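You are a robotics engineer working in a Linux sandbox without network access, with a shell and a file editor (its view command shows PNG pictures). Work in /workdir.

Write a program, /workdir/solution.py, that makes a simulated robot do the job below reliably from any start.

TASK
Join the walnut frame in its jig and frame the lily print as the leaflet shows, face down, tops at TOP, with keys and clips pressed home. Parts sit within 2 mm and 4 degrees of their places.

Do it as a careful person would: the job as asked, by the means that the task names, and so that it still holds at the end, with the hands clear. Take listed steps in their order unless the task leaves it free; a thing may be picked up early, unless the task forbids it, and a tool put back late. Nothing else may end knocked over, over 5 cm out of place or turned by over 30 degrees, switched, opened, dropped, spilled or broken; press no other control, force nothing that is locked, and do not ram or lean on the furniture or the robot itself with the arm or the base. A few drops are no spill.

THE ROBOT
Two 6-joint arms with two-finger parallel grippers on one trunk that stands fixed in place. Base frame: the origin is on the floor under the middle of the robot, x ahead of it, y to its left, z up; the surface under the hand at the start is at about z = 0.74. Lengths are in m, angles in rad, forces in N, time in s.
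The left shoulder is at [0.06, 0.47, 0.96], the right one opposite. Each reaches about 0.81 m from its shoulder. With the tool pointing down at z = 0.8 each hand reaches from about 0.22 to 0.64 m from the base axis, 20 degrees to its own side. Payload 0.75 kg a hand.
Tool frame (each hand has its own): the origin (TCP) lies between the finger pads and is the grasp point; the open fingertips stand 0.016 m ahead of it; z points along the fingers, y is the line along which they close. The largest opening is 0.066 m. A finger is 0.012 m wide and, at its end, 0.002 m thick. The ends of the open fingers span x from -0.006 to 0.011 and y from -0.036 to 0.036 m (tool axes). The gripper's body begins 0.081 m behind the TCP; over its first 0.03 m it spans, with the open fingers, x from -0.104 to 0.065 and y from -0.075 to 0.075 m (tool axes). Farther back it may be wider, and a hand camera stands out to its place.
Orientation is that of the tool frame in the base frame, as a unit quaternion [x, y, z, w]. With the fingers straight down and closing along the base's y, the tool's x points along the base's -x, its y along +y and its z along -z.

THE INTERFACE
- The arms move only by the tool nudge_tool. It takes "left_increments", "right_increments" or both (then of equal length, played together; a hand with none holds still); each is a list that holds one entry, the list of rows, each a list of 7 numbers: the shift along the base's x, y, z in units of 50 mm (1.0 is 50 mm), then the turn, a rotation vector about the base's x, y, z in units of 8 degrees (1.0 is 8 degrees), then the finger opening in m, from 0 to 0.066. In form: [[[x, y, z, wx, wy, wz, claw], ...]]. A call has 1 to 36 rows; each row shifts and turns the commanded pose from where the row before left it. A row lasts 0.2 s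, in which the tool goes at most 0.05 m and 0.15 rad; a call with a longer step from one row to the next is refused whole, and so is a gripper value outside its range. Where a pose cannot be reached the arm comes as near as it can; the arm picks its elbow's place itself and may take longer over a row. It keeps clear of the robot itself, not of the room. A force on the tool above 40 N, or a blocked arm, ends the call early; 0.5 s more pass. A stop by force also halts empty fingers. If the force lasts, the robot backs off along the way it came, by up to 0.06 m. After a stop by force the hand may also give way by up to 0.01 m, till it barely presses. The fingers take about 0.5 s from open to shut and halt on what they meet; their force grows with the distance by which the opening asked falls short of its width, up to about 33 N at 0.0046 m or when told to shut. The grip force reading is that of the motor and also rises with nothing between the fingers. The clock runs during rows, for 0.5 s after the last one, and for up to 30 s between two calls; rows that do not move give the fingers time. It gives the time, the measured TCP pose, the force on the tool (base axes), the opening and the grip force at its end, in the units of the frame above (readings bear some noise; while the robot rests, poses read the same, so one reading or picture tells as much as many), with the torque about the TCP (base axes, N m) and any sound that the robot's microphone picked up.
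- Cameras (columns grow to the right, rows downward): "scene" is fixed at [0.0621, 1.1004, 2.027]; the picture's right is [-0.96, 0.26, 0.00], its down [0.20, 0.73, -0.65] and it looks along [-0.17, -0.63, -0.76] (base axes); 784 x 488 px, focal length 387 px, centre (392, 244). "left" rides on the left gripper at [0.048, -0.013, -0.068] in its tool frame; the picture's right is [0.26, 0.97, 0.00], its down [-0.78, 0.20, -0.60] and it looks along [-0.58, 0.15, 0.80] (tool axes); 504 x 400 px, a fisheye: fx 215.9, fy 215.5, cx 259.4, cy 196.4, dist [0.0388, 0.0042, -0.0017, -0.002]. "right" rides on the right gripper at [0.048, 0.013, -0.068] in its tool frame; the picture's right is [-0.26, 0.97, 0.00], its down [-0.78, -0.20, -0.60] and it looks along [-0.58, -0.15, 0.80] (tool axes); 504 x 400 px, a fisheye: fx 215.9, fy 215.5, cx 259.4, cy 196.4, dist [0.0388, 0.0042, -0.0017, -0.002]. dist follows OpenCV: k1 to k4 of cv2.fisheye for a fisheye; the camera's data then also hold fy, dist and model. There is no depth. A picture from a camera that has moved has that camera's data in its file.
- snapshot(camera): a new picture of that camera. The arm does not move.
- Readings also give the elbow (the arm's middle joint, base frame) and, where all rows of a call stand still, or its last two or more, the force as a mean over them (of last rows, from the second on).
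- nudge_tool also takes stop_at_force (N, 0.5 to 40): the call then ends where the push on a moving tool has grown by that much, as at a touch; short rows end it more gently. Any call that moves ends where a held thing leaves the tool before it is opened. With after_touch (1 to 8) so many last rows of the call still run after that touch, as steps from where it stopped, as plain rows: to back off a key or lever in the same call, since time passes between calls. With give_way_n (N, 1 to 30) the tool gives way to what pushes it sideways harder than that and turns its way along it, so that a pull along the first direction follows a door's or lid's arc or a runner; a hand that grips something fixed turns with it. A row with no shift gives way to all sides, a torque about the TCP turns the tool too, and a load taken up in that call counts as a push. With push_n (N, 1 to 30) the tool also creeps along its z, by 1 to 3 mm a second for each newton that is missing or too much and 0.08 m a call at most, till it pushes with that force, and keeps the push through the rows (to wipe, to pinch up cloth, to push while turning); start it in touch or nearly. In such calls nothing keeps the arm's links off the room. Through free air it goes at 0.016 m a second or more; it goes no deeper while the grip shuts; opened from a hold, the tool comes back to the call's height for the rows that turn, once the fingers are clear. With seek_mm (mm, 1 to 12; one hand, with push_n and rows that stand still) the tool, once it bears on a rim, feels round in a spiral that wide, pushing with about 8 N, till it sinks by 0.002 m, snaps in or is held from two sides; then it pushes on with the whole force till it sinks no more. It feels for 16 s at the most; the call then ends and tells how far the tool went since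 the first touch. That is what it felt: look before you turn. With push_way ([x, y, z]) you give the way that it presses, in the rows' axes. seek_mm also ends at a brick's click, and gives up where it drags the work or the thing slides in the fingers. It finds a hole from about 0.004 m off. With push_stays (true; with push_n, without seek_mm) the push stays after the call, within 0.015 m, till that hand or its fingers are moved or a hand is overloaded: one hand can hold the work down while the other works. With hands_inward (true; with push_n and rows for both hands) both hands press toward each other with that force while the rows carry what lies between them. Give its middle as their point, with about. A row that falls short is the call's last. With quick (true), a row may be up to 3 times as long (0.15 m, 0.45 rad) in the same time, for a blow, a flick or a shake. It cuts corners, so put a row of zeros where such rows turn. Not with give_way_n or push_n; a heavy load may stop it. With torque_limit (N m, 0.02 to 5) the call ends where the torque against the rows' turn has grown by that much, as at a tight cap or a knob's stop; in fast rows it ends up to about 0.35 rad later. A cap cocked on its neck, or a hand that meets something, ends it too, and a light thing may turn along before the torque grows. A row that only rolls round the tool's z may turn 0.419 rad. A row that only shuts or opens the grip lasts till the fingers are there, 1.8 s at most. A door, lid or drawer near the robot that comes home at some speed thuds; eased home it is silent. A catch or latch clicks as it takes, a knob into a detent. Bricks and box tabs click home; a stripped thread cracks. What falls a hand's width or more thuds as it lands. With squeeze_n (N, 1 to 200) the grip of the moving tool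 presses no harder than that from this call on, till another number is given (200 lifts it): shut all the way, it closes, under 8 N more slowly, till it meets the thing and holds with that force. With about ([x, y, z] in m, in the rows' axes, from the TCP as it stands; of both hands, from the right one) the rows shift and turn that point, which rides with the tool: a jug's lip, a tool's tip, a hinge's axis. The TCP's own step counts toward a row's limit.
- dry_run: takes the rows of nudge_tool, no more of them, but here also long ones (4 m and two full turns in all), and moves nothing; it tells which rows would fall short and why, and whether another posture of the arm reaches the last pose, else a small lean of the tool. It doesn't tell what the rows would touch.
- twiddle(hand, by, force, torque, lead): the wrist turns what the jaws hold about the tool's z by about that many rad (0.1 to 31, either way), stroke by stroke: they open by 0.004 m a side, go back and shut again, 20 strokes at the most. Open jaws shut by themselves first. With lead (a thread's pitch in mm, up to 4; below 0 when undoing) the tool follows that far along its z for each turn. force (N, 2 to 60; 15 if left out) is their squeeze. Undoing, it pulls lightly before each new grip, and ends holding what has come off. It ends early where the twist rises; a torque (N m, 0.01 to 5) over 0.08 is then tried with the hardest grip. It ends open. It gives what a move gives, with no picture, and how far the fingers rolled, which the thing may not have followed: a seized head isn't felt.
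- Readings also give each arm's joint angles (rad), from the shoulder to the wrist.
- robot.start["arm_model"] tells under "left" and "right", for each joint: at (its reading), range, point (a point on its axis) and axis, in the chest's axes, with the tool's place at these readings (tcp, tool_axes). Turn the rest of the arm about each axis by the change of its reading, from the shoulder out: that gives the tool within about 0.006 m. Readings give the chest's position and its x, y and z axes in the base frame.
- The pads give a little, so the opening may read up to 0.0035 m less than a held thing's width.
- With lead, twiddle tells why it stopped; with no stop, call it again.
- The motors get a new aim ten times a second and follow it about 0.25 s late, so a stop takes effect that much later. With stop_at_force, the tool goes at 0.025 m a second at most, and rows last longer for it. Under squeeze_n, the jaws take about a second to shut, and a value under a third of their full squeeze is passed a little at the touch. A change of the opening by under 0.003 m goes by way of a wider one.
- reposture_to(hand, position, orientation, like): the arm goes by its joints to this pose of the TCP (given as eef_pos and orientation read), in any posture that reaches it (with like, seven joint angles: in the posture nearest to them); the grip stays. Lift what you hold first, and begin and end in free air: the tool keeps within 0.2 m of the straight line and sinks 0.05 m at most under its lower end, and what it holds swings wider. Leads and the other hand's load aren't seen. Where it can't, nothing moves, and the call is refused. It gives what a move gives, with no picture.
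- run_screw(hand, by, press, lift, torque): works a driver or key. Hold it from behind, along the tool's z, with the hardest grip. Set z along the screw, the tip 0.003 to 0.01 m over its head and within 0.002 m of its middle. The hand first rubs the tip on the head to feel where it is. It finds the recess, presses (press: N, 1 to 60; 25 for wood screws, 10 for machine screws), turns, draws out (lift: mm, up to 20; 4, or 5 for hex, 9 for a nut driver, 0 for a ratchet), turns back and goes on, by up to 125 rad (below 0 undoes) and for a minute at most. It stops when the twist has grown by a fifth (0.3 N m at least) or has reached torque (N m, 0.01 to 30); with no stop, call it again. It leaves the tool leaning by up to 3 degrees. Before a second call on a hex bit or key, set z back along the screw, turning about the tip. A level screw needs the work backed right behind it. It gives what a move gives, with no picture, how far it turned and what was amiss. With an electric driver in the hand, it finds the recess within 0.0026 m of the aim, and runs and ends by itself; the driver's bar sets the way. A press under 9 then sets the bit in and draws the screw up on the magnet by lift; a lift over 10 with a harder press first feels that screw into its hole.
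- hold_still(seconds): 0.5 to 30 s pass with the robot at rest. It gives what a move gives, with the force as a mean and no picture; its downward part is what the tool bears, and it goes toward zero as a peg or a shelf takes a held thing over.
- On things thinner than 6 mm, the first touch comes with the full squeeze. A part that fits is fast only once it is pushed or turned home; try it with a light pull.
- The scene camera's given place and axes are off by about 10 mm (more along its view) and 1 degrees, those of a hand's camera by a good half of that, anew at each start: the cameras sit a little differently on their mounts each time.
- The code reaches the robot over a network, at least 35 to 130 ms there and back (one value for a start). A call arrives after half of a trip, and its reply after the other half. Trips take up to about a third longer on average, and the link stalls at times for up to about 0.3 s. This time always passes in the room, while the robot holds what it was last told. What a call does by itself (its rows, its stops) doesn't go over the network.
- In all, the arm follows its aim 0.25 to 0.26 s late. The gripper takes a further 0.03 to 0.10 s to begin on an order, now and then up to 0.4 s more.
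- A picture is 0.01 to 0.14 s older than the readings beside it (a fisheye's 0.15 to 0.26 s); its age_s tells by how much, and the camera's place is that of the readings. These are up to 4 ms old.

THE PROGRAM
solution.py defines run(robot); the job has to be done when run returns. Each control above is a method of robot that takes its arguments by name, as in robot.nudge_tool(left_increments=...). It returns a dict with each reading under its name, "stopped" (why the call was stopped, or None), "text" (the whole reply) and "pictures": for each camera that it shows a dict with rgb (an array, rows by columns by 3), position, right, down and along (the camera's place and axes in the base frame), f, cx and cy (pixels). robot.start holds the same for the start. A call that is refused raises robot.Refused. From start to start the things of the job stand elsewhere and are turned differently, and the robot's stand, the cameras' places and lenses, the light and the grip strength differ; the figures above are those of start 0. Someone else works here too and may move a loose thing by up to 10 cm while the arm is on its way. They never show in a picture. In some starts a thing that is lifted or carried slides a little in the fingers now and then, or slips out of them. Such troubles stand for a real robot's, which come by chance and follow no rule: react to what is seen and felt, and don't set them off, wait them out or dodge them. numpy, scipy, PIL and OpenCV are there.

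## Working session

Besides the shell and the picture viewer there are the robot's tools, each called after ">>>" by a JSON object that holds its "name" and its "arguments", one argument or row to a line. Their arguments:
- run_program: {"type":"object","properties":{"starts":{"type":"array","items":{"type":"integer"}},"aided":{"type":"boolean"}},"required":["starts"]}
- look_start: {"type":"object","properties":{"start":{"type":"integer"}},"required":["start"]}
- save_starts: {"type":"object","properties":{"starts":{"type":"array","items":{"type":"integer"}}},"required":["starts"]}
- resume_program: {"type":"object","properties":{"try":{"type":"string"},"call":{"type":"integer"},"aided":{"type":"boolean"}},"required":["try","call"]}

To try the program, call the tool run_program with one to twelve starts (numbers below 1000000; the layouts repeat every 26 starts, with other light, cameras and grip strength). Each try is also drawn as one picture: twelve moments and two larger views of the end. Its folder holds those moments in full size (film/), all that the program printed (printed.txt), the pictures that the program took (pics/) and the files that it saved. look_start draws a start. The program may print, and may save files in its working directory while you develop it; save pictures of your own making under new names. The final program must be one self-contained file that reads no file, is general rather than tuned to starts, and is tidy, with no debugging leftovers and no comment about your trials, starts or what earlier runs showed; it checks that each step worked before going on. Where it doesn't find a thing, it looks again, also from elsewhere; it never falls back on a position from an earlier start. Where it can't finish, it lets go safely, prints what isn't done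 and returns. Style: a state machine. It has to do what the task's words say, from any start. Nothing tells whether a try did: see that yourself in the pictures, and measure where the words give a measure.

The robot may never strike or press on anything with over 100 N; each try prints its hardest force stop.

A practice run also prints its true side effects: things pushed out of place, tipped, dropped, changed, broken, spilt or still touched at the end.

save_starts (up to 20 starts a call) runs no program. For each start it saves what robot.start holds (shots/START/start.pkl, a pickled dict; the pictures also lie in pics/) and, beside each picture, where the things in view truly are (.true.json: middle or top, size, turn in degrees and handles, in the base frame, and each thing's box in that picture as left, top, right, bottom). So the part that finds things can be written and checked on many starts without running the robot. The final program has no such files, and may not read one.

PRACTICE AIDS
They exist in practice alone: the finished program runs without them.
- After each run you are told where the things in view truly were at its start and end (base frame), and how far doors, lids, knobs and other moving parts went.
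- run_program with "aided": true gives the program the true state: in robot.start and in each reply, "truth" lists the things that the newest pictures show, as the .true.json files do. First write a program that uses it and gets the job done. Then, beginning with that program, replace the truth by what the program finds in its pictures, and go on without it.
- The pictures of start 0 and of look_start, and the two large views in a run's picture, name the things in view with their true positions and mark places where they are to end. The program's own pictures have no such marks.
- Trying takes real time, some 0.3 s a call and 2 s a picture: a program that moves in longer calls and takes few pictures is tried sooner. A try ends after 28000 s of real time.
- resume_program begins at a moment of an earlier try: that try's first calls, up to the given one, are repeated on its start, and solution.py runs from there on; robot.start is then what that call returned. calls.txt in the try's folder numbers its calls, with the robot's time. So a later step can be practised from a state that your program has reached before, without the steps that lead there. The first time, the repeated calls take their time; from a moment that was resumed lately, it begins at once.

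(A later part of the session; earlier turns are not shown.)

```bash
cd /workdir; cat src/a_kin.py src/b_shape.py
```

```text
from collections import Counter, namedtuple
from contextlib import suppress
from copy import copy
from enum import Enum
from functools import cached_property, partial
from itertools import islice, product, starmap

import cv2
import numpy as np
from scipy.linalg import block_diag
from scipy.spatial import ConvexHull
from scipy.spatial.transform import Rotation

HANDS = ("left", "right")
X, Y, Z = np.eye(3)


# ---------------------------------------------------------------- geometry

def unit(v):
    v = np.asarray(v, float)
    return v / np.maximum(np.linalg.norm(v, axis=-1, keepdims=True), 1e-12)


def norm(v):
    return float(np.linalg.norm(v))


def rot(vector):
    return cv2.Rodrigues(np.asarray(vector, float))[0]


def rotvec(matrix):
    return Rotation.from_matrix(matrix[:3, :3]).as_rotvec()


def turn(axis, degrees):
    return rot(unit(axis) * np.radians(degrees))


def pose(position=(0, 0, 0), rotation=None):
    T = np.eye(4)
    T[:3, 3] = position
    if rotation is not None:
        T[:3, :3] = rotation
    return T


def inv(T):
    return pose(-T[:3, :3].T @ T[:3, 3], T[:3, :3].T)


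def apply(T, points):
    return np.asarray(points, float) @ T[:3, :3].T + T[:3, 3]


def shifted(T, by):
    return pose(T[:3, 3] + np.asarray(by, float), T[:3, :3])


def nudged(T, by):
    """The pose shifted by by[:3] and turned about its own origin by by[3:]."""
    return pose(T[:3, 3] + by[:3], rot(by[3:]) @ T[:3, :3])


def difference(A, B):
    """The nudge that takes B to A."""
    return np.r_[A[:3, 3] - B[:3, 3], rotvec(A[:3, :3] @ B[:3, :3].T)]


def heading(T):
    return np.degrees(np.arctan2(T[1, 0], T[0, 0]))


def flat(x, y, z, degrees=0.0):
    return pose((x, y, z), turn(Z, degrees))


def levelled(T, height):
    return flat(*T[:2, 3], height, heading(T))


def angle(a, b):
    return float(np.degrees(np.arccos(np.clip(unit(a) @ unit(b), -1, 1))))


def turned_about(T, point, rotation):
    return pose(point + rotation @ (T[:3, 3] - point), rotation @ T[:3, :3])


def between(A, B, t):
    return pose(A[:3, 3] + t * (B[:3, 3] - A[:3, 3]),
                rot(t * rotvec(B[:3, :3] @ A[:3, :3].T)) @ A[:3, :3])


def gap(A, B):
    """Distance (m) and angle (degrees) between two poses."""
    return norm(A[:3, 3] - B[:3, 3]), np.degrees(norm(rotvec(A[:3, :3] @ B[:3, :3].T)))


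def tool_axes(along, closing):
    """Tool orientation with the fingers along one direction, closing along another."""
    z = unit(along)
    y = unit(np.asarray(closing, float) - z * np.dot(z, closing))
    return np.column_stack([np.cross(y, z), y, z])


# -------------------------------------------------------------- kinematics

class Kinematics:
    """Closed-form model of one arm: waist, shoulder, elbow and a spherical wrist."""

    UPPER, FORE, TOOL, KINK = 0.30585, 0.300, 0.1998, 0.19595

    def __init__(self, hand, start):
        model = start["arm_model"][hand]
        self.side = 1.0 if hand == "right" else -1.0
        self.shoulder = np.round(np.array(start["chest position"]) + model["point"][1], 3)
        self.limits = np.delete(np.array(model["range"]), 2, axis=0)

    def frames(self, q):
        """Tool pose, and a point on and the direction of each joint's axis."""
        s = self.side
        waist = rot(Z * q[0] * s)
        elbow = self.shoulder + waist @ rot(Y * (q[1] + self.KINK)) @ Z * self.UPPER
        fore = waist @ rot(Y * (q[1] + q[2]))
        wrist = elbow + fore[:, 2] * self.FORE
        rolled = fore @ rot(Z * q[3] * s)
        bent = rolled @ rot(Y * q[4])
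        tool = pose(wrist + bent[:, 2] * self.TOOL, bent @ rot(Z * q[5] * s))
        points = np.array([self.shoulder, self.shoulder, elbow, wrist, wrist, wrist])
        axes = np.array([Z * s, waist[:, 1], waist[:, 1], fore[:, 2] * s, rolled[:, 1], bent[:, 2] * s])
        return tool, points, axes

    def forward(self, q):
        return self.frames(q)[0]

    def jacobian(self, q):
        tool, points, axes = self.frames(q)
        return np.vstack([np.cross(axes, tool[:3, 3] - points).T, axes.T])

    def loads(self, q):
        """Torque of the links' weight about each joint."""
        tool, points, axes = self.frames(q)
        torques = np.zeros(6)
        for weight, centre, joints in ((7.7, 0.34 * points[1] + 0.66 * points[2], 2),
                                       (7.2, 0.38 * points[2] + 0.62 * points[3], 3),
                                       (7.4, 0.5 * points[3] + 0.5 * tool[:3, 3], 5)):
            lever = centre - points[:joints]
            torques[:joints] += weight * (axes[:joints, 1] * lever[:, 0] - axes[:joints, 0] * lever[:, 1])
        return torques

    def inverse(self, T):
        """Joint angles for a tool pose, elbow up; None where it is out of reach."""
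        d = T[:3, 3] - T[:3, 2] * self.TOOL - self.shoulder
        cosine = (d @ d - self.UPPER ** 2 - self.FORE ** 2) / (2 * self.UPPER * self.FORE)
        if abs(cosine) > 1:
            return None
        bend = np.arccos(cosine)
        azimuth = np.arctan2(d[1], d[0])
        lean = np.arctan2(np.hypot(d[0], d[1]), d[2])
        lean -= np.arctan2(self.FORE * np.sin(bend), self.UPPER + self.FORE * cosine)
        W = (rot(Z * azimuth) @ rot(Y * (lean + bend))).T @ T[:3, :3]
        return np.array([azimuth * self.side, lean - self.KINK, bend + self.KINK,
                         np.arctan2(W[1, 2], W[0, 2]) * self.side, np.arccos(np.clip(W[2, 2], -1, 1)),
                         np.arctan2(W[2, 1], -W[2, 0]) * self.side])


# ------------------------------------------------------------------ shapes

MM = 1e-3


class Shape:
    """A rigid body made of convex solids (corners in mm), with points along its edges."""

    def __init__(self, solids, step, floor=-np.inf, tint=None):
        self.tint, self.floor = tint, floor * MM
        self.corners = [np.array(solid, float) * MM for solid in solids]
        self.vertices = np.vstack(self.corners)
        self.low, self.high = self.vertices.min(axis=0), self.vertices.max(axis=0)
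        self.middle, self.radius = (self.low + self.high) / 2, norm(self.high - self.low) / 2
        hulls = [ConvexHull(corners) for corners in self.corners]
        planes = [np.unique(np.round(hull.equations, 7) + 0.0, axis=0) for hull in hulls]
        self.stack = np.stack([np.resize(p, (max(map(len, planes)), 4)) for p in planes])
        points, tangents, faces, self.wires = [], [], [], []
        for hull in hulls:
            first = len(points)
            for i, triangle in enumerate(hull.simplices):
                for k, j in enumerate(hull.neighbors[i]):
                    normals = hull.equations[[i, j], :3]
                    if j < i or normals[0] @ normals[1] > 0.9999:
                        continue
                    a, b = hull.points[np.delete(triangle, k)]
                    count = int(round(norm(b - a) / (step * MM)))
                    points += [a + (b - a) * (n + 0.5) / count for n in range(count)]
                    tangents += [unit(b - a)] * count
                    faces += [normals] * count
            self.wires.append(np.vstack([hull.points] + points[first:]))
        points, tangents, faces = np.array(points), np.array(tangents), np.array(faces)
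        across = np.cross(tangents, faces[:, 0])
        filled = np.mean([self.depth(points + 0.1 * MM * (np.cos(t) * faces[:, 0] + np.sin(t) * across)) > 0
                          for t in (np.arange(36) + 0.37) * np.pi / 18], axis=0)
        keep = filled < 0.45
        skin = np.vstack([self.vertices, points[keep]])
        self.skin = skin[np.unique(np.round(skin / (max(step, 2) * MM)), axis=0, return_index=True)[1]]
        self.points, self.tangents, self.faces = points[keep], tangents[keep], faces[keep]
        self.blunt = filled[keep] > 0.34

    def with_rims(self, outlines, height):
        """Adds the rims of holes in an upper face to the edges; their outlines run anticlockwise."""
        for outline in map(np.array, outlines):
            corners = np.c_[outline, np.full(len(outline), height)] * MM
            for a, b in zip(corners, np.roll(corners, -1, axis=0)):
                count = int(norm(b - a) / (1.5 * MM)) + 1
                self.points = np.vstack([self.points, np.linspace(a, b, 2 * count + 1)[1::2]])
                self.tangents = np.vstack([self.tangents, [unit(b - a)] * count])
                self.faces = np.vstack([self.faces, [[Z, np.cross(Z, unit(b - a))]] * count])
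                self.blunt = np.r_[self.blunt, np.zeros(count, bool)]
        return self

    def thinned(self, axis, every):
        """A copy that keeps only some of the points on edges along an axis, so that the other edges count for more."""
        twin, keep = copy(self), (np.abs(self.tangents @ axis) < 0.999) | (np.arange(len(self.points)) % every == 0)
        twin.points, twin.tangents, twin.faces, twin.blunt = (
            values[keep] for values in (self.points, self.tangents, self.faces, self.blunt))
        return twin

    @cached_property
    def surface(self):
        """Points a millimetre apart just under the surface of a small body."""
        grid = np.stack(np.meshgrid(*[np.linspace(a + 0.5 * MM, b - 0.5 * MM, round((b - a) / (1.1 * MM)))
                                      for a, b in zip(self.low, self.high)]), axis=-1).reshape(-1, 3)
        depth = self.depth(grid)
        return grid[(depth > 0.1 * MM) & (depth < 1.3 * MM)]

    def depth(self, points):
        """How deep points lie in the body; outside, about minus their distance."""
        return -(self.stack[..., :3] @ points.T + self.stack[..., 3:]).max(axis=1).min(axis=0)

    def distance(self, points, limit):
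        """About how far the nearest of the points is from the body, up to a limit."""
        near = points[((points > self.low - limit) & (points < self.high + limit)).all(axis=1)]
        return min(limit, -self.depth(near).max()) if len(near) else limit

    def hides(self, eye, points, margin=-0.05 * MM):
        """Which of the points the body (grown by margin) hides from the eye."""
        height = (self.stack[..., :3] @ eye + self.stack[..., 3] - margin)[..., None]
        slope = self.stack[..., :3] @ (points - eye).T
        t = -height / np.where(np.abs(slope) < 1e-12, 1e-12, slope)
        enter = np.where(slope <= -1e-12, t, 0).max(axis=1, initial=0)
        leave = np.where(slope > -1e-12, t, 1).min(axis=1, initial=1)
        return (enter < leave).any(axis=0)

    def edges_seen(self, eye, upright):
        """Indices of the edge points in view, and which of them lie on an outline."""
        facing = np.einsum("nfk,nk->nf", self.faces, unit(eye - self.points))
        outline = facing.min(axis=1) < 0
        shadowed = upright & (self.points[:, 2] <= self.floor)    # the edges on which a body stands are blurred
        index = np.flatnonzero((facing.max(axis=1) > 0) & (outline | ~self.blunt) & ~shadowed)
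        index = index[~self.hides(eye, self.points[index])]
        return index, outline[index]


def prism(outline, bottom, top):
    return [(x, y, z) for x, y in outline for z in (bottom, top)]


def block(x0, x1, y0, y1, z0, z1, chamfer=0.0):
    corners = prism([(x0, y0), (x1, y0), (x1, y1), (x0, y1)], z0, z1 - chamfer)
    if chamfer:
        corners += [(x, y, z1) for x in (x0 + chamfer, x1 - chamfer) for y in (y0 + chamfer, y1 - chamfer)]
    return corners


def arc(x, y, radius, degrees):
    return [(x + radius * np.cos(a), y + radius * np.sin(a)) for a in np.radians(degrees)]


def fourfold(figures):
    """The figures, each repeated at the four quarter turns about z."""
    return [figure @ turn(Z, degrees)[:figure.shape[1], :figure.shape[1]]
            for figure in map(np.array, figures) for degrees in (0, 90, 180, 270)]


def jig_solids():
    """Base, middle platform and the four corner fences; TOP is on the -x side."""
    return [block(-135, 135, -135, 135, 0, 16, 1), block(-70.5, 70.5, -70.5, 70.5, 16, 23.3, 0.5),
            *fourfold([block(109, 121, -121, -46.5, 16, 30, 2.6), block(109, 121, 46.5, 121, 16, 30, 2.6)])]


def frame_solids():
    """The four rails as they lie in the jig."""
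    return fourfold([prism([(outer, outer), (outer, -outer), (inner, inner), (inner, -inner)], 16, top)
                     for outer, inner, top in ((107.5, 80.5, 40), (80.5, 73.5, 31))])


def rail_solids():
    """A rail along x, back up, lip toward +y, with a half dovetail in each mitre."""
    along, inward = np.array([-1, 1]) / 2 ** 0.5, np.array([-1, -1]) / 2 ** 0.5
    waist = [np.array([91.5, -1]) + s * 3.2 * along for s in (-1, 1)]
    tail = [np.array([91.5, -1]) + s * 6.4 * along + 9.2 * inward for s in (-1, 1)]
    outer, wall, lip = (107.5, -17), (80.5, 10), (73.5, 17)
    mirror = np.array([-1, 1])
    solids = [prism([outer, wall, wall * mirror, outer * mirror], 0, 8),
              prism([wall, lip, lip * mirror, wall * mirror], 0, 15),
              block(-tail[1][0], tail[1][0], -17, 10, 8, 24)]
    for side in (1, mirror):
        for outline in ([(tail[1][0], -17), (tail[0][0], -17), tail[0], tail[1]],
                        [(tail[0][0], -17), outer, waist[0], tail[0]],
                        [tail[1], waist[1], wall, (tail[1][0], 10)]):
            solids.append(prism(np.array(outline) * side, 8, 24))
    return solids


def key_solids():
    """A bow tie along x, about its middle, with a lead-in at its foot."""
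    return [prism([(0, 3), (0, -3), (s * 8.85, 5.9), (s * 8.85, -5.9)], -5, 7.9)
            + [(0, 2.1, -7.9), (0, -2.1, -7.9), (s * 8.05, 4.9, -7.9), (s * 8.05, -4.9, -7.9)] for s in (1, -1)]


def clip_solids():
    """Plate with its tongue toward +x, grip block and pin, about the pin's root."""
    quarter, ring = np.linspace(0, 90, 4), np.arange(0, 360, 45)
    half = arc(-3.5, 2.3, 3.4, quarter + 90) + arc(20, 1.2, 3.8, quarter)
    return [prism(half + [(x, -y) for x, y in half], 0, 2.1), block(-5.7, 7.4, -3.7, 3.7, 2.1, 11.1),
            prism(arc(0, 0, 2.5, ring), -4.6, 0) + [(x, y, -7) for x, y in arc(0, 0, 1.3, ring)]]


SLOTS = (0, 65, 130)


def board_solids():
    """The sheet board with its clip holder and the ribs of its three slots."""
    ribs = [block(slot + side - 5, slot + side + 5, -60, 60, 11, 33) for slot in SLOTS for side in (-7.1, 7.1)]
    return [block(-155, 155, -110, 110, 0, 11, 0.5), block(-88.3, -45.4, -95, 95, 11, 19.5, 0.5)] + ribs


def sheet(thickness):
    """A sheet lying face down, its top toward -x."""
    return Shape([block(-79.5, 79.5, -79.5, 79.5, -thickness / 2, thickness / 2)], 3, tint="new")


def finger_solids(side):
    """One finger of the shut gripper, in the tool frame."""
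    blade = block(-1.3, 8.5, -0.2, 1.8, 16.3, 16.45) + [(-29, 7, -60), (-29, 20, -60), (23.5, 7, -60),
                                                       (20.5, 29, -45), (23.5, 29, -60)]
    root = [(x, y, z) for x, z in arc(20, -52, 11, (85, 60, 35, 10)) + [(31, -66)] for y in (8.5, 30.5)]
    root += [(-29, 7, -55), (-29, 6, -90), (-29, 33, -90)]
    return [np.array(solid) * (1, side, 1) for solid in (blade, root)]


JIG = Shape(jig_solids(), 6, floor=1)
HOLE = np.array(arc(0, 0, 2.65, range(0, 360, 15)))
BOW_TIE = np.array([(0, -3.1), (9.2, -6.2), (9.2, 6.2), (0, 3.1), (-9.2, 6.2), (-9.2, -6.2)])
RAIL = Shape(rail_solids(), 2, floor=1, tint="walnut").with_rims([HOLE - (0, 3.5)], 24)
RAIL_ENDS = RAIL.thinned(X, 6)
FRAME = Shape(frame_solids(), 4, floor=17, tint="walnut").with_rims(
    fourfold([HOLE + (94, 0), BOW_TIE @ turn(Z, 45)[:2, :2] + 91.5]), 40)
KEY = Shape(key_solids(), 1.2, tint="red")
KEY_STUBS = [Shape([prism(BOW_TIE[BOW_TIE[:, 0] * side >= 0], 8, 8 + proud) for side in (1, -1)], 4, tint="red")
             for proud in (0.5, 3, 6, 9, 12)]
CLIP = Shape(clip_solids(), 1.2, tint="brass")
SOCKETS = {KEY: Shape([[(x, y, 8) for x, y in BOW_TIE if x * side >= 0] + [(0, 0, 7)] for side in (1, -1)],
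                      1, floor=7.999, tint="dark"),
           CLIP: Shape([[(x, y, 0) for x, y in HOLE] + [(0, 0, -1)]], 0.6, floor=-0.001, tint="dark")}
BOARD = Shape(board_solids(), 6, floor=1)
TRAY = Shape([block(-130, 130, -120, 120, 0, 11, 0.5)], 6, floor=1)
SHEETS = PANE, PRINT, BACK = sheet(2), sheet(3), sheet(3.5)
FINGERS = {side: Shape(finger_solids(side), 4) for side in (1, -1)}
PALM = Shape([block(-22, 22, -77, 77, -120, -80), block(-106, -22, -27, 27, -145, -96),
              block(22, 67, -32, 32, -105, -68), block(-35, 35, -35, 35, -235, -120)], 10)
TIP = np.array([3.6, 0, 16.45]) * MM
WIDE_OPEN = 0.066
EMPTY = 0.7 * MM    # shut fingers read less than this with nothing between them
TABLE = 0.74


class Body:
    """A thing on the bench, or in a hand if its pose is given in the tool frame."""

    def __init__(self, shape, at):
        self.shape, self.pose = shape, at

    def __iter__(self):
        return iter((self.shape, self.pose))

    @property
    def middle(self):
        return apply(self.pose, self.shape.middle)
```

```bash
cd /workdir; cat src/c_vision.py
```

```text
# ------------------------------------------------------------------ vision

class Lens:
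    """A hand camera's fisheye."""

    def __init__(self, picture):
        self.focal = np.array([picture["f"], picture["fy"]])
        self.centre = np.array([picture["cx"], picture["cy"]])
        self.terms = np.r_[np.array(picture["dist"])[::-1], 1.0]
        rows, columns = picture["rgb"].shape[:2]
        self.grid = np.stack(np.meshgrid(np.arange(columns), np.arange(rows)), axis=-1)
        self.field = (np.linalg.norm(self.grid - self.centre, axis=-1) < 0.48 * columns).astype(np.float32)
        self.field[:3] = self.field[-3:] = self.field[:, :3] = self.field[:, -3:] = 0

    def project(self, points):
        radius = np.hypot(points[..., 0], points[..., 1]) + 1e-12
        theta = np.arctan2(radius, points[..., 2])
        bent = theta * np.polyval(self.terms, np.minimum(theta, 1.45) ** 2)
        return points[..., :2] * (bent / radius)[..., None] * self.focal + self.centre

    def rays(self, pixels):
        plane = (np.asarray(pixels, float) - self.centre) / self.focal
        theta = bent = np.linalg.norm(plane, axis=-1, keepdims=True) + 1e-12
        for _ in range(5):
            theta = bent / np.polyval(self.terms, theta ** 2)
        return np.concatenate([plane * np.sin(theta) / bent, np.cos(theta)], axis=-1)


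def sample(image, pixels, smooth=cv2.INTER_LINEAR):
    """The image's values at fractional pixels; zero outside it."""
    shape = pixels.shape[:-1] + image.shape[2:]
    if not pixels.size:
        return np.zeros(shape, np.float32)
    grid = pixels.reshape(len(pixels), -1, 2).astype(np.float32)
    return cv2.remap(image, grid, None, smooth).reshape(shape)


def blur(image, sigma):
    return cv2.GaussianBlur(image.astype(np.float32), (0, 0), sigma)


def grown(mask, pixels):
    return cv2.dilate(mask.astype(np.uint8), cv2.getStructuringElement(cv2.MORPH_ELLIPSE, (2 * pixels + 1,) * 2)) > 0


def find_edges(image, pixels, normals, reach, favour=None):
    """Offset along each normal to the best edge within reach, and its strength (0 for none)."""
    steps = np.arange(-reach - 1, reach + 1.01, 0.5)
    line = pixels[:, None] + steps[:, None] * normals[:, None]
    beside = (normals[:, ::-1] * (1, -1))[:, None]
    profile = sum(sample(image, line + side * beside, cv2.INTER_CUBIC) for side in (-1, 0, 1)) / 3
    change = profile[:, 2:] - profile[:, :-2]
    strength = np.linalg.norm(change, axis=2) / 3 ** 0.5
    inner = strength[:, 1:-1]
    merit = inner * (inner > strength[:, :-2]) * (inner >= strength[:, 2:]) * np.exp(-(steps[2:-2] / reach) ** 2)
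    if favour is not None:
        merit = merit * favour(line[:, 2:-2], change[:, 1:-1])
    rows, best = np.arange(len(pixels)), merit.argmax(axis=1)
    before, peak, after = (strength[rows, best + k] for k in range(3))
    offset = steps[best + 2] + np.clip(0.25 * (before - after) / np.minimum(before - 2 * peak + after, -1e-6), -1, 1)
    return offset, np.where((merit[rows, best] > 0) & (peak > 2), peak, 0)


class View:
    """One picture of a hand camera, with the arm's posture at that moment."""

    def __init__(self, rgb, arm):
        self.rgb, self.arm, self.lens = rgb, arm, arm.lens
        self.joints, self.width = arm.joints, arm.width
        self.image = blur(255 * (rgb / np.float32(255)) ** 0.75, 0.7)
        self.logs = np.log(blur(rgb, 0.7) + 4)
        self.locate()

    def locate(self):
        """Takes the camera's pose, and what the fingers cover, from the arm's calibration."""
        self.tool, self.tints = self.arm.tool_at(self.joints), {}
        self.camera = self.tool @ self.arm.mount
        self.fingers = [(FINGERS[side], self.tool @ pose(Y * side * self.width / 2)) for side in (1, -1)]
        self.clear = self.lens.field * ~grown(self.cover(self.fingers), 2)

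    def pixels(self, points):
        return self.lens.project(apply(inv(self.camera), points))

    def rays(self, pixels):
        return self.lens.rays(pixels) @ self.camera[:3, :3].T

    def on_level(self, pixels, height):
        rays = self.rays(pixels)
        return self.camera[:3, 3] + rays * (height - self.camera[2, 3]) / np.minimum(rays[..., 2:], -1e-3)

    def sees(self, points, hiders=()):
        seen = sample(self.lens.field, self.pixels(points)) > 0.99
        for other, at in [*self.fingers, *hiders]:
            seen[seen] = ~other.hides(apply(inv(at), self.camera[:3, 3]), apply(inv(at), points[seen]), 0.8 * MM)
        return seen

    def cover(self, bodies):
        """The pixels that the (shape, pose) pairs cover."""
        mask = np.zeros(self.rgb.shape[:2], np.uint8)
        for shape, T in bodies:
            for wire in shape.wires:
                outline = cv2.convexHull(np.round(self.pixels(apply(T, wire)) * 16).astype(np.int32))
                cv2.fillConvexPoly(mask, outline, 1, shift=4)
        return mask > 0

    def colour(self, shape, T):
        shown = self.cover([(shape, T)]) & (self.clear > 0)
        return np.median(self.logs[shown], axis=0) if shown.any() else self.arm.cast

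    def set_cast(self, cast):
        self.arm.cast, self.tints = np.float32(cast), {}

    def tint(self, name):
        """How much each pixel looks like the named material, from 0 to 1."""
        if name not in self.tints:
            logs = self.logs - self.arm.cast
            self.tints[name] = TINTS[name](logs[..., 0] - logs[..., 1], logs[..., 1] - logs[..., 2], logs[..., 0])
        return self.tints[name]

    def allow_glare(self, name, point):
        """Counts the white glare around a point as the named material."""
        sight = point - self.camera[:3, 3]
        near = self.rays(self.lens.grid) @ unit(sight) > np.cos(0.02 / norm(sight))
        self.tints[name] = np.maximum(self.tint(name), self.tint("glare") * near)

    def overlap(self, shape, T):
        """How well a small part's silhouette agrees with the patch of its tint, from 0 to 1."""
        cover = self.cover([(shape, T)])
        drawn, seen = cover * self.clear, self.tint(shape.tint) * grown(cover, 12) * self.clear
        return float(np.minimum(drawn, seen).sum() / (np.maximum(drawn, seen).sum() + 10))

    def compare(self, earlier):
        """Gives the tint "new" to what was not in an earlier picture from the same place."""
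        change = blur(self.logs - earlier.logs, 0.7)
        change -= np.median(change[self.clear > 0], axis=0)
        light = change.mean(axis=2)
        new = ramp(np.linalg.norm(change - light[..., None], axis=2) + 0.3 * np.maximum(light, -0.3 * light), 0.06, 0.16)
        self.tints["new"] = cv2.morphologyEx(new, cv2.MORPH_OPEN, np.ones((5, 5), np.uint8))

    def edge_points(self, shape, T, hiders=()):
        """The shape's edge points in view: indices, pixels, outward normals and outline flags."""
        index, outline = shape.edges_seen(apply(inv(T), self.camera[:3, 3]), T[2, 2] > 0.5)
        points = apply(T, shape.points[index])
        seen = self.sees(points, hiders)
        index, outline, points = index[seen], outline[seen], points[seen]
        pixels = self.pixels(points)
        normals = unit(self.pixels(points + 1e-4 * shape.tangents[index] @ T[:3, :3].T) - pixels)[:, ::-1] * (1, -1)
        outward = self.pixels(points + 1e-4 * shape.faces[index].sum(axis=1) @ T[:3, :3].T) - pixels
        return index, pixels, normals * np.where((outward * normals).sum(axis=1) < 0, -1, 1)[:, None], outline

    def slopes(self, points, normals):
        """Pixels gained along each normal per metre of the point's shift along x, y and z."""
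        pixels = self.pixels(points)
        return np.stack([((self.pixels(points + 1e-5 * axis) - pixels) * normals).sum(axis=1) / 1e-5
                         for axis in (X, Y, Z)], axis=1)


def ramp(values, none, full):
    return np.clip((values - none) / (full - none), 0, 1).astype(np.float32)


# From log(R / G), log(G / B) and log(R), each taken relative to the jig's pale wood.
TINTS = {
    "wood": lambda red, yellow, light: ramp(red, -0.17, -0.08),
    "warm": lambda red, yellow, light: ramp(red, -0.5, 0.1),
    "walnut": lambda red, yellow, light: (ramp(red - 0.7 * yellow - 0.05 * light, 0.07, 0.15) * ramp(red, -0.12, -0.02)
                                          * ramp(red - yellow, 0.55, 0.4) * ramp(light, -2.2, -1.7)),
    "glare": lambda red, yellow, light: ramp(red, -0.04, -0.09) * ramp(light, 0.02, 0.07),
    "dark": lambda red, yellow, light: ramp(light, -0.5, -2.5),
    "red": lambda red, yellow, light: ramp(red - 0.8 * yellow, 0.3, 0.48) * ramp(light, -2.2, -1.7),
    "brass": lambda red, yellow, light: (ramp(yellow - 1.3 * red, 0.1, 0.3) * ramp(yellow, 0, 0.15)
                                         * ramp(red, -0.25, -0.15) * ramp(light, -2.0, -1.4)),
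}


class Fit:
    """A shape's pose, refined on the edges in some views.

    spread holds how far the pose may stray from the guess along and about the axes of a frame;
    slack is how far the cameras may be off from one another."""

    def __init__(self, shape, guess, views, spread, reaches, hiders=(), tint=None, axes=None, slack=0.7 * MM):
        self.pose = guess
        axes = np.kron(np.eye(2), np.eye(3) if axes is None else axes[:3, :3])
        prior = np.eye(6 + 3 * len(views)) / (slack if len(views) > 1 else 1e-7) ** 2
        prior[:6, :6] = axes @ np.diag(1 / np.square(spread)) @ axes.T
        drifts = np.zeros((len(views), 3))
        for reach in reaches:
            parts = [self.measure(shape, view, drift, reach, hiders, tint) for view, drift in zip(views, drifts)]
            offsets, weights = (np.concatenate([part[k] for part in parts]) for k in (1, 2))
            J = np.hstack([np.vstack([part[0] for part in parts]), block_diag(*[part[0][:, :3] for part in parts])])
            strayed = np.r_[difference(self.pose, guess), drifts.ravel()]
            step = np.zeros(len(prior))
            for scale in (0.7, 0.4, 0.3):
                weighted = J.T * 2 * weights / (1 + ((offsets - J @ step) / (scale * reach)) ** 2)
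                step = np.linalg.solve(weighted @ J + prior, weighted @ offsets - prior @ strayed)
            self.pose, drifts = nudged(self.pose, step[:6]), drifts + step[6:].reshape(-1, 3)
        self.covariance = np.linalg.inv(weighted @ J + prior)[:6, :6]
        self.count = len(offsets)
        self.support = float(np.sum(np.minimum(2 * weights, 1) * np.exp(-((offsets - J @ step) / 0.7) ** 2)))
        self.score = self.support / (self.count + 5)

    def measure(self, shape, view, drift, reach, hiders, tint):
        T = shifted(self.pose, drift)
        index, pixels, normals, outline = view.edge_points(shape, T, hiders)

        def tinted(line, _):
            inside, outside = (sample(view.tint(tint), line + side * normals[:, None]) for side in (-1.5, 1.5))
            return 0.05 + 0.25 * inside + np.maximum(inside - outside, 0) * outline[:, None]

        offsets, strength = find_edges(view.image, pixels, normals, reach, tinted if tint else None)
        points = apply(T, shape.points[index])
        slopes = view.slopes(points, normals)
        weights = np.minimum(strength / 8, 1)
        return np.hstack([slopes, np.cross(points - T[:3, 3], slopes)]), offsets, weights


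def spread(across, up, tilt, spin):
    """Standard deviations for a fit: across and along z in mm, about the other axes and about z in degrees."""
    return np.r_[across * MM, across * MM, up * MM, np.radians([tilt, tilt, spin])]


class Chart:
    """A grid on a level plane, onto which views are laid."""

    def __init__(self, middle, half, cell):
        self.cell = cell
        steps = np.arange(-round(half / cell), round(half / cell) + 1) * cell
        self.points = np.stack(np.meshgrid(steps, steps, [0.0], indexing="ij"), axis=-1)[:, :, 0] + middle

    def lay(self, views, tint):
        """From -1 where the views agree that a cell lacks the tint, to 1 where they agree that it has it."""
        total, weight = 0, 0.2
        for view in views:
            pixels = view.pixels(self.points)
            seen = sample(view.clear, pixels)
            total, weight = total + (2 * sample(view.tint(tint), pixels) - 1) * seen, weight + seen
        return total / weight

    def under(self, bodies, margin=0):
        """The cells that lie within the bodies' bounds."""
        covered = np.zeros(self.points.shape[:2], bool)
        for shape, T in bodies:
            local = apply(inv(T), self.points)[..., :2]
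            covered |= ((local > shape.low[:2] - margin) & (local < shape.high[:2] + margin)).all(axis=-1)
        return covered

    def search(self, values, pattern, half, headings, count, apart):
        """The best places for a pattern, a function of its own x and y, as (merit, pose)."""
        steps = np.arange(-round(half / self.cell), round(half / self.cell) + 1) * self.cell
        x, y = np.meshgrid(steps, steps, indexing="ij")
        merits = np.array([cv2.filter2D(values.astype(np.float32), -1,
                                        pattern(x * np.cos(a) + y * np.sin(a), y * np.cos(a) - x * np.sin(a)),
                                        borderType=cv2.BORDER_CONSTANT) for a in np.radians(headings)])
        best, found = merits.max(axis=0), []
        for _ in range(count):
            cell = np.unravel_index(best.argmax(), best.shape)
            T = flat(*self.points[cell], headings[merits[:, cell[0], cell[1]].argmax()])
            found.append((float(best[cell]), T))
            best[(np.abs(apply(inv(T), self.points)[..., :2]) < apart).all(axis=-1)] = -np.inf
        return found


def rim_pattern(length, width, inner, outer):
    """Favours a band inside a rectangle's edge over a band around it."""
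    def pattern(x, y):
        out = np.maximum(np.abs(x) - length / 2, np.abs(y) - width / 2)
        inside, around = (out <= 0) & (out > -inner), (out > 0) & (out < outer)
        return inside / inside.sum() - around / around.sum()
    return pattern


def align_slab(view, shape, guess):
    """Draws a wooden slab's outline onto the border between wood and bench."""
    corners = shape.corners[0]
    half, top = corners.max(axis=0)[:2], corners[:, 2].max()
    side = np.linspace(-1, 1, 25)
    ring = np.vstack([np.c_[side, side * 0 + s][:, ::order] for s in (-1, 1) for order in (1, -1)])
    wood = (2 * view.tint("wood") - 1) * view.clear
    scale, eye = np.r_[[0.01] * 3, [0.05] * 3], view.camera[:3, 3]

    def placed(x):
        return shifted(turned_about(guess, eye, rot(x[3:] * scale[3:])), x[:3] * scale[:3])

    x = np.zeros(6)
    for sigma, band in ((6, 0.011), (3, 0.006), (1.5, 0.003)):
        soft = blur(wood, sigma)
        rings = np.array([np.c_[ring * (half + out), np.full(len(ring), z)]
                          for out, z in ((-band, top), (band, top), (band, 0))])

        def misses(x):
            inside, above, below = sample(soft, view.pixels(apply(placed(x), rings)))
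            return np.r_[np.sqrt(2.2 - inside + np.minimum(above, below)), 0.8 * x]

        for _ in range(8):
            here = misses(x)
            J = np.stack([(misses(x + step) - misses(x - step)) / (0.08 * sigma) for step in 0.04 * sigma * np.eye(6)], 1)
            step = -np.linalg.solve(J.T @ J, J.T @ here)
            x = min((x + share * step for share in (0, 0.15, 0.4, 1)), key=lambda x: norm(misses(x)))
    return placed(x)


FINGER_EDGES = np.array([[(-1.25, -0.18, 16.45), (-27.32, 7.05, -55)],
                         [(-1.25, -0.18, 16.45), (8.45, -0.18, 16.45)],
                         [(8.45, 1.82, 16.45), (18.54, 24.61, -35)]]) * MM


def fit_mount(views, stated):
    """The camera's true pose on the gripper, from the fingers' outlines, with its information matrix."""
    lens = views[0].lens
    counts = (22, 7, 22)
    along = np.vstack([np.linspace(a, b, n + 2)[1:-1] for (a, b), n in zip(FINGER_EDGES, counts)])
    tangents = np.repeat(unit(FINGER_EDGES[:, 1] - FINGER_EDGES[:, 0]), counts, axis=0)
    core = np.c_[np.full(len(along), TIP[0]), np.zeros(len(along)), np.minimum(along[:, 2], 0)]

    def both(mount, points, width):
        points = points + Y * width / 2
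        return lens.project(apply(inv(mount), np.vstack([points, points * (1, -1, 1)])))

    def outline(mount, width):
        pixels = both(mount, along, width)
        normals = unit(both(mount, along + 1e-4 * tangents, width) - pixels)[:, ::-1] * (1, -1)
        return pixels, normals * np.sign(((pixels - both(mount, core, width)) * normals).sum(axis=1))[:, None]

    light = blur(np.mean([np.log(view.rgb.max(axis=2) + 10.0) for view in views
                          if abs(view.width - views[0].width) < MM], axis=0), 1.5)

    def contrast(mount):
        pixels, normals = outline(mount, views[0].width)
        return np.clip(sample(light, pixels + 3 * normals) - sample(light, pixels - 3 * normals), -0.5, 0.5).sum()

    steps = np.arange(-14, 14.1, 2) * MM
    mount = max((shifted(stated, by) for by in list(product(steps, repeat=3))[::2]), key=contrast)
    prior = np.diag(1 / spread(5, 5, 0.4, 0.4) ** 2)
    for reach in (7, 5, 4, 3, 2, 1.5, 1.5):
        information, pull = prior.copy(), -prior @ difference(mount, stated)
        for view in views:
            pixels, normals = outline(mount, view.width)
            offsets, strength = find_edges(view.image, pixels, normals, reach, lambda _, change: change.sum(axis=2) > 0)
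            J = np.stack([((both(nudged(mount, step), along, view.width) - pixels) * normals).sum(axis=1) / 1e-6
                          for step in 1e-6 * np.eye(6)], axis=1)
            usable = (strength > 5) & (sample(lens.field, pixels) > 0.99)
            weighted = J.T * usable * 4 / len(views) / (1 + (offsets / (0.3 * reach)) ** 2)
            information, pull = information + weighted @ J, pull + weighted @ offsets
        mount = nudged(mount, np.linalg.solve(information, pull))
    return mount, information
```

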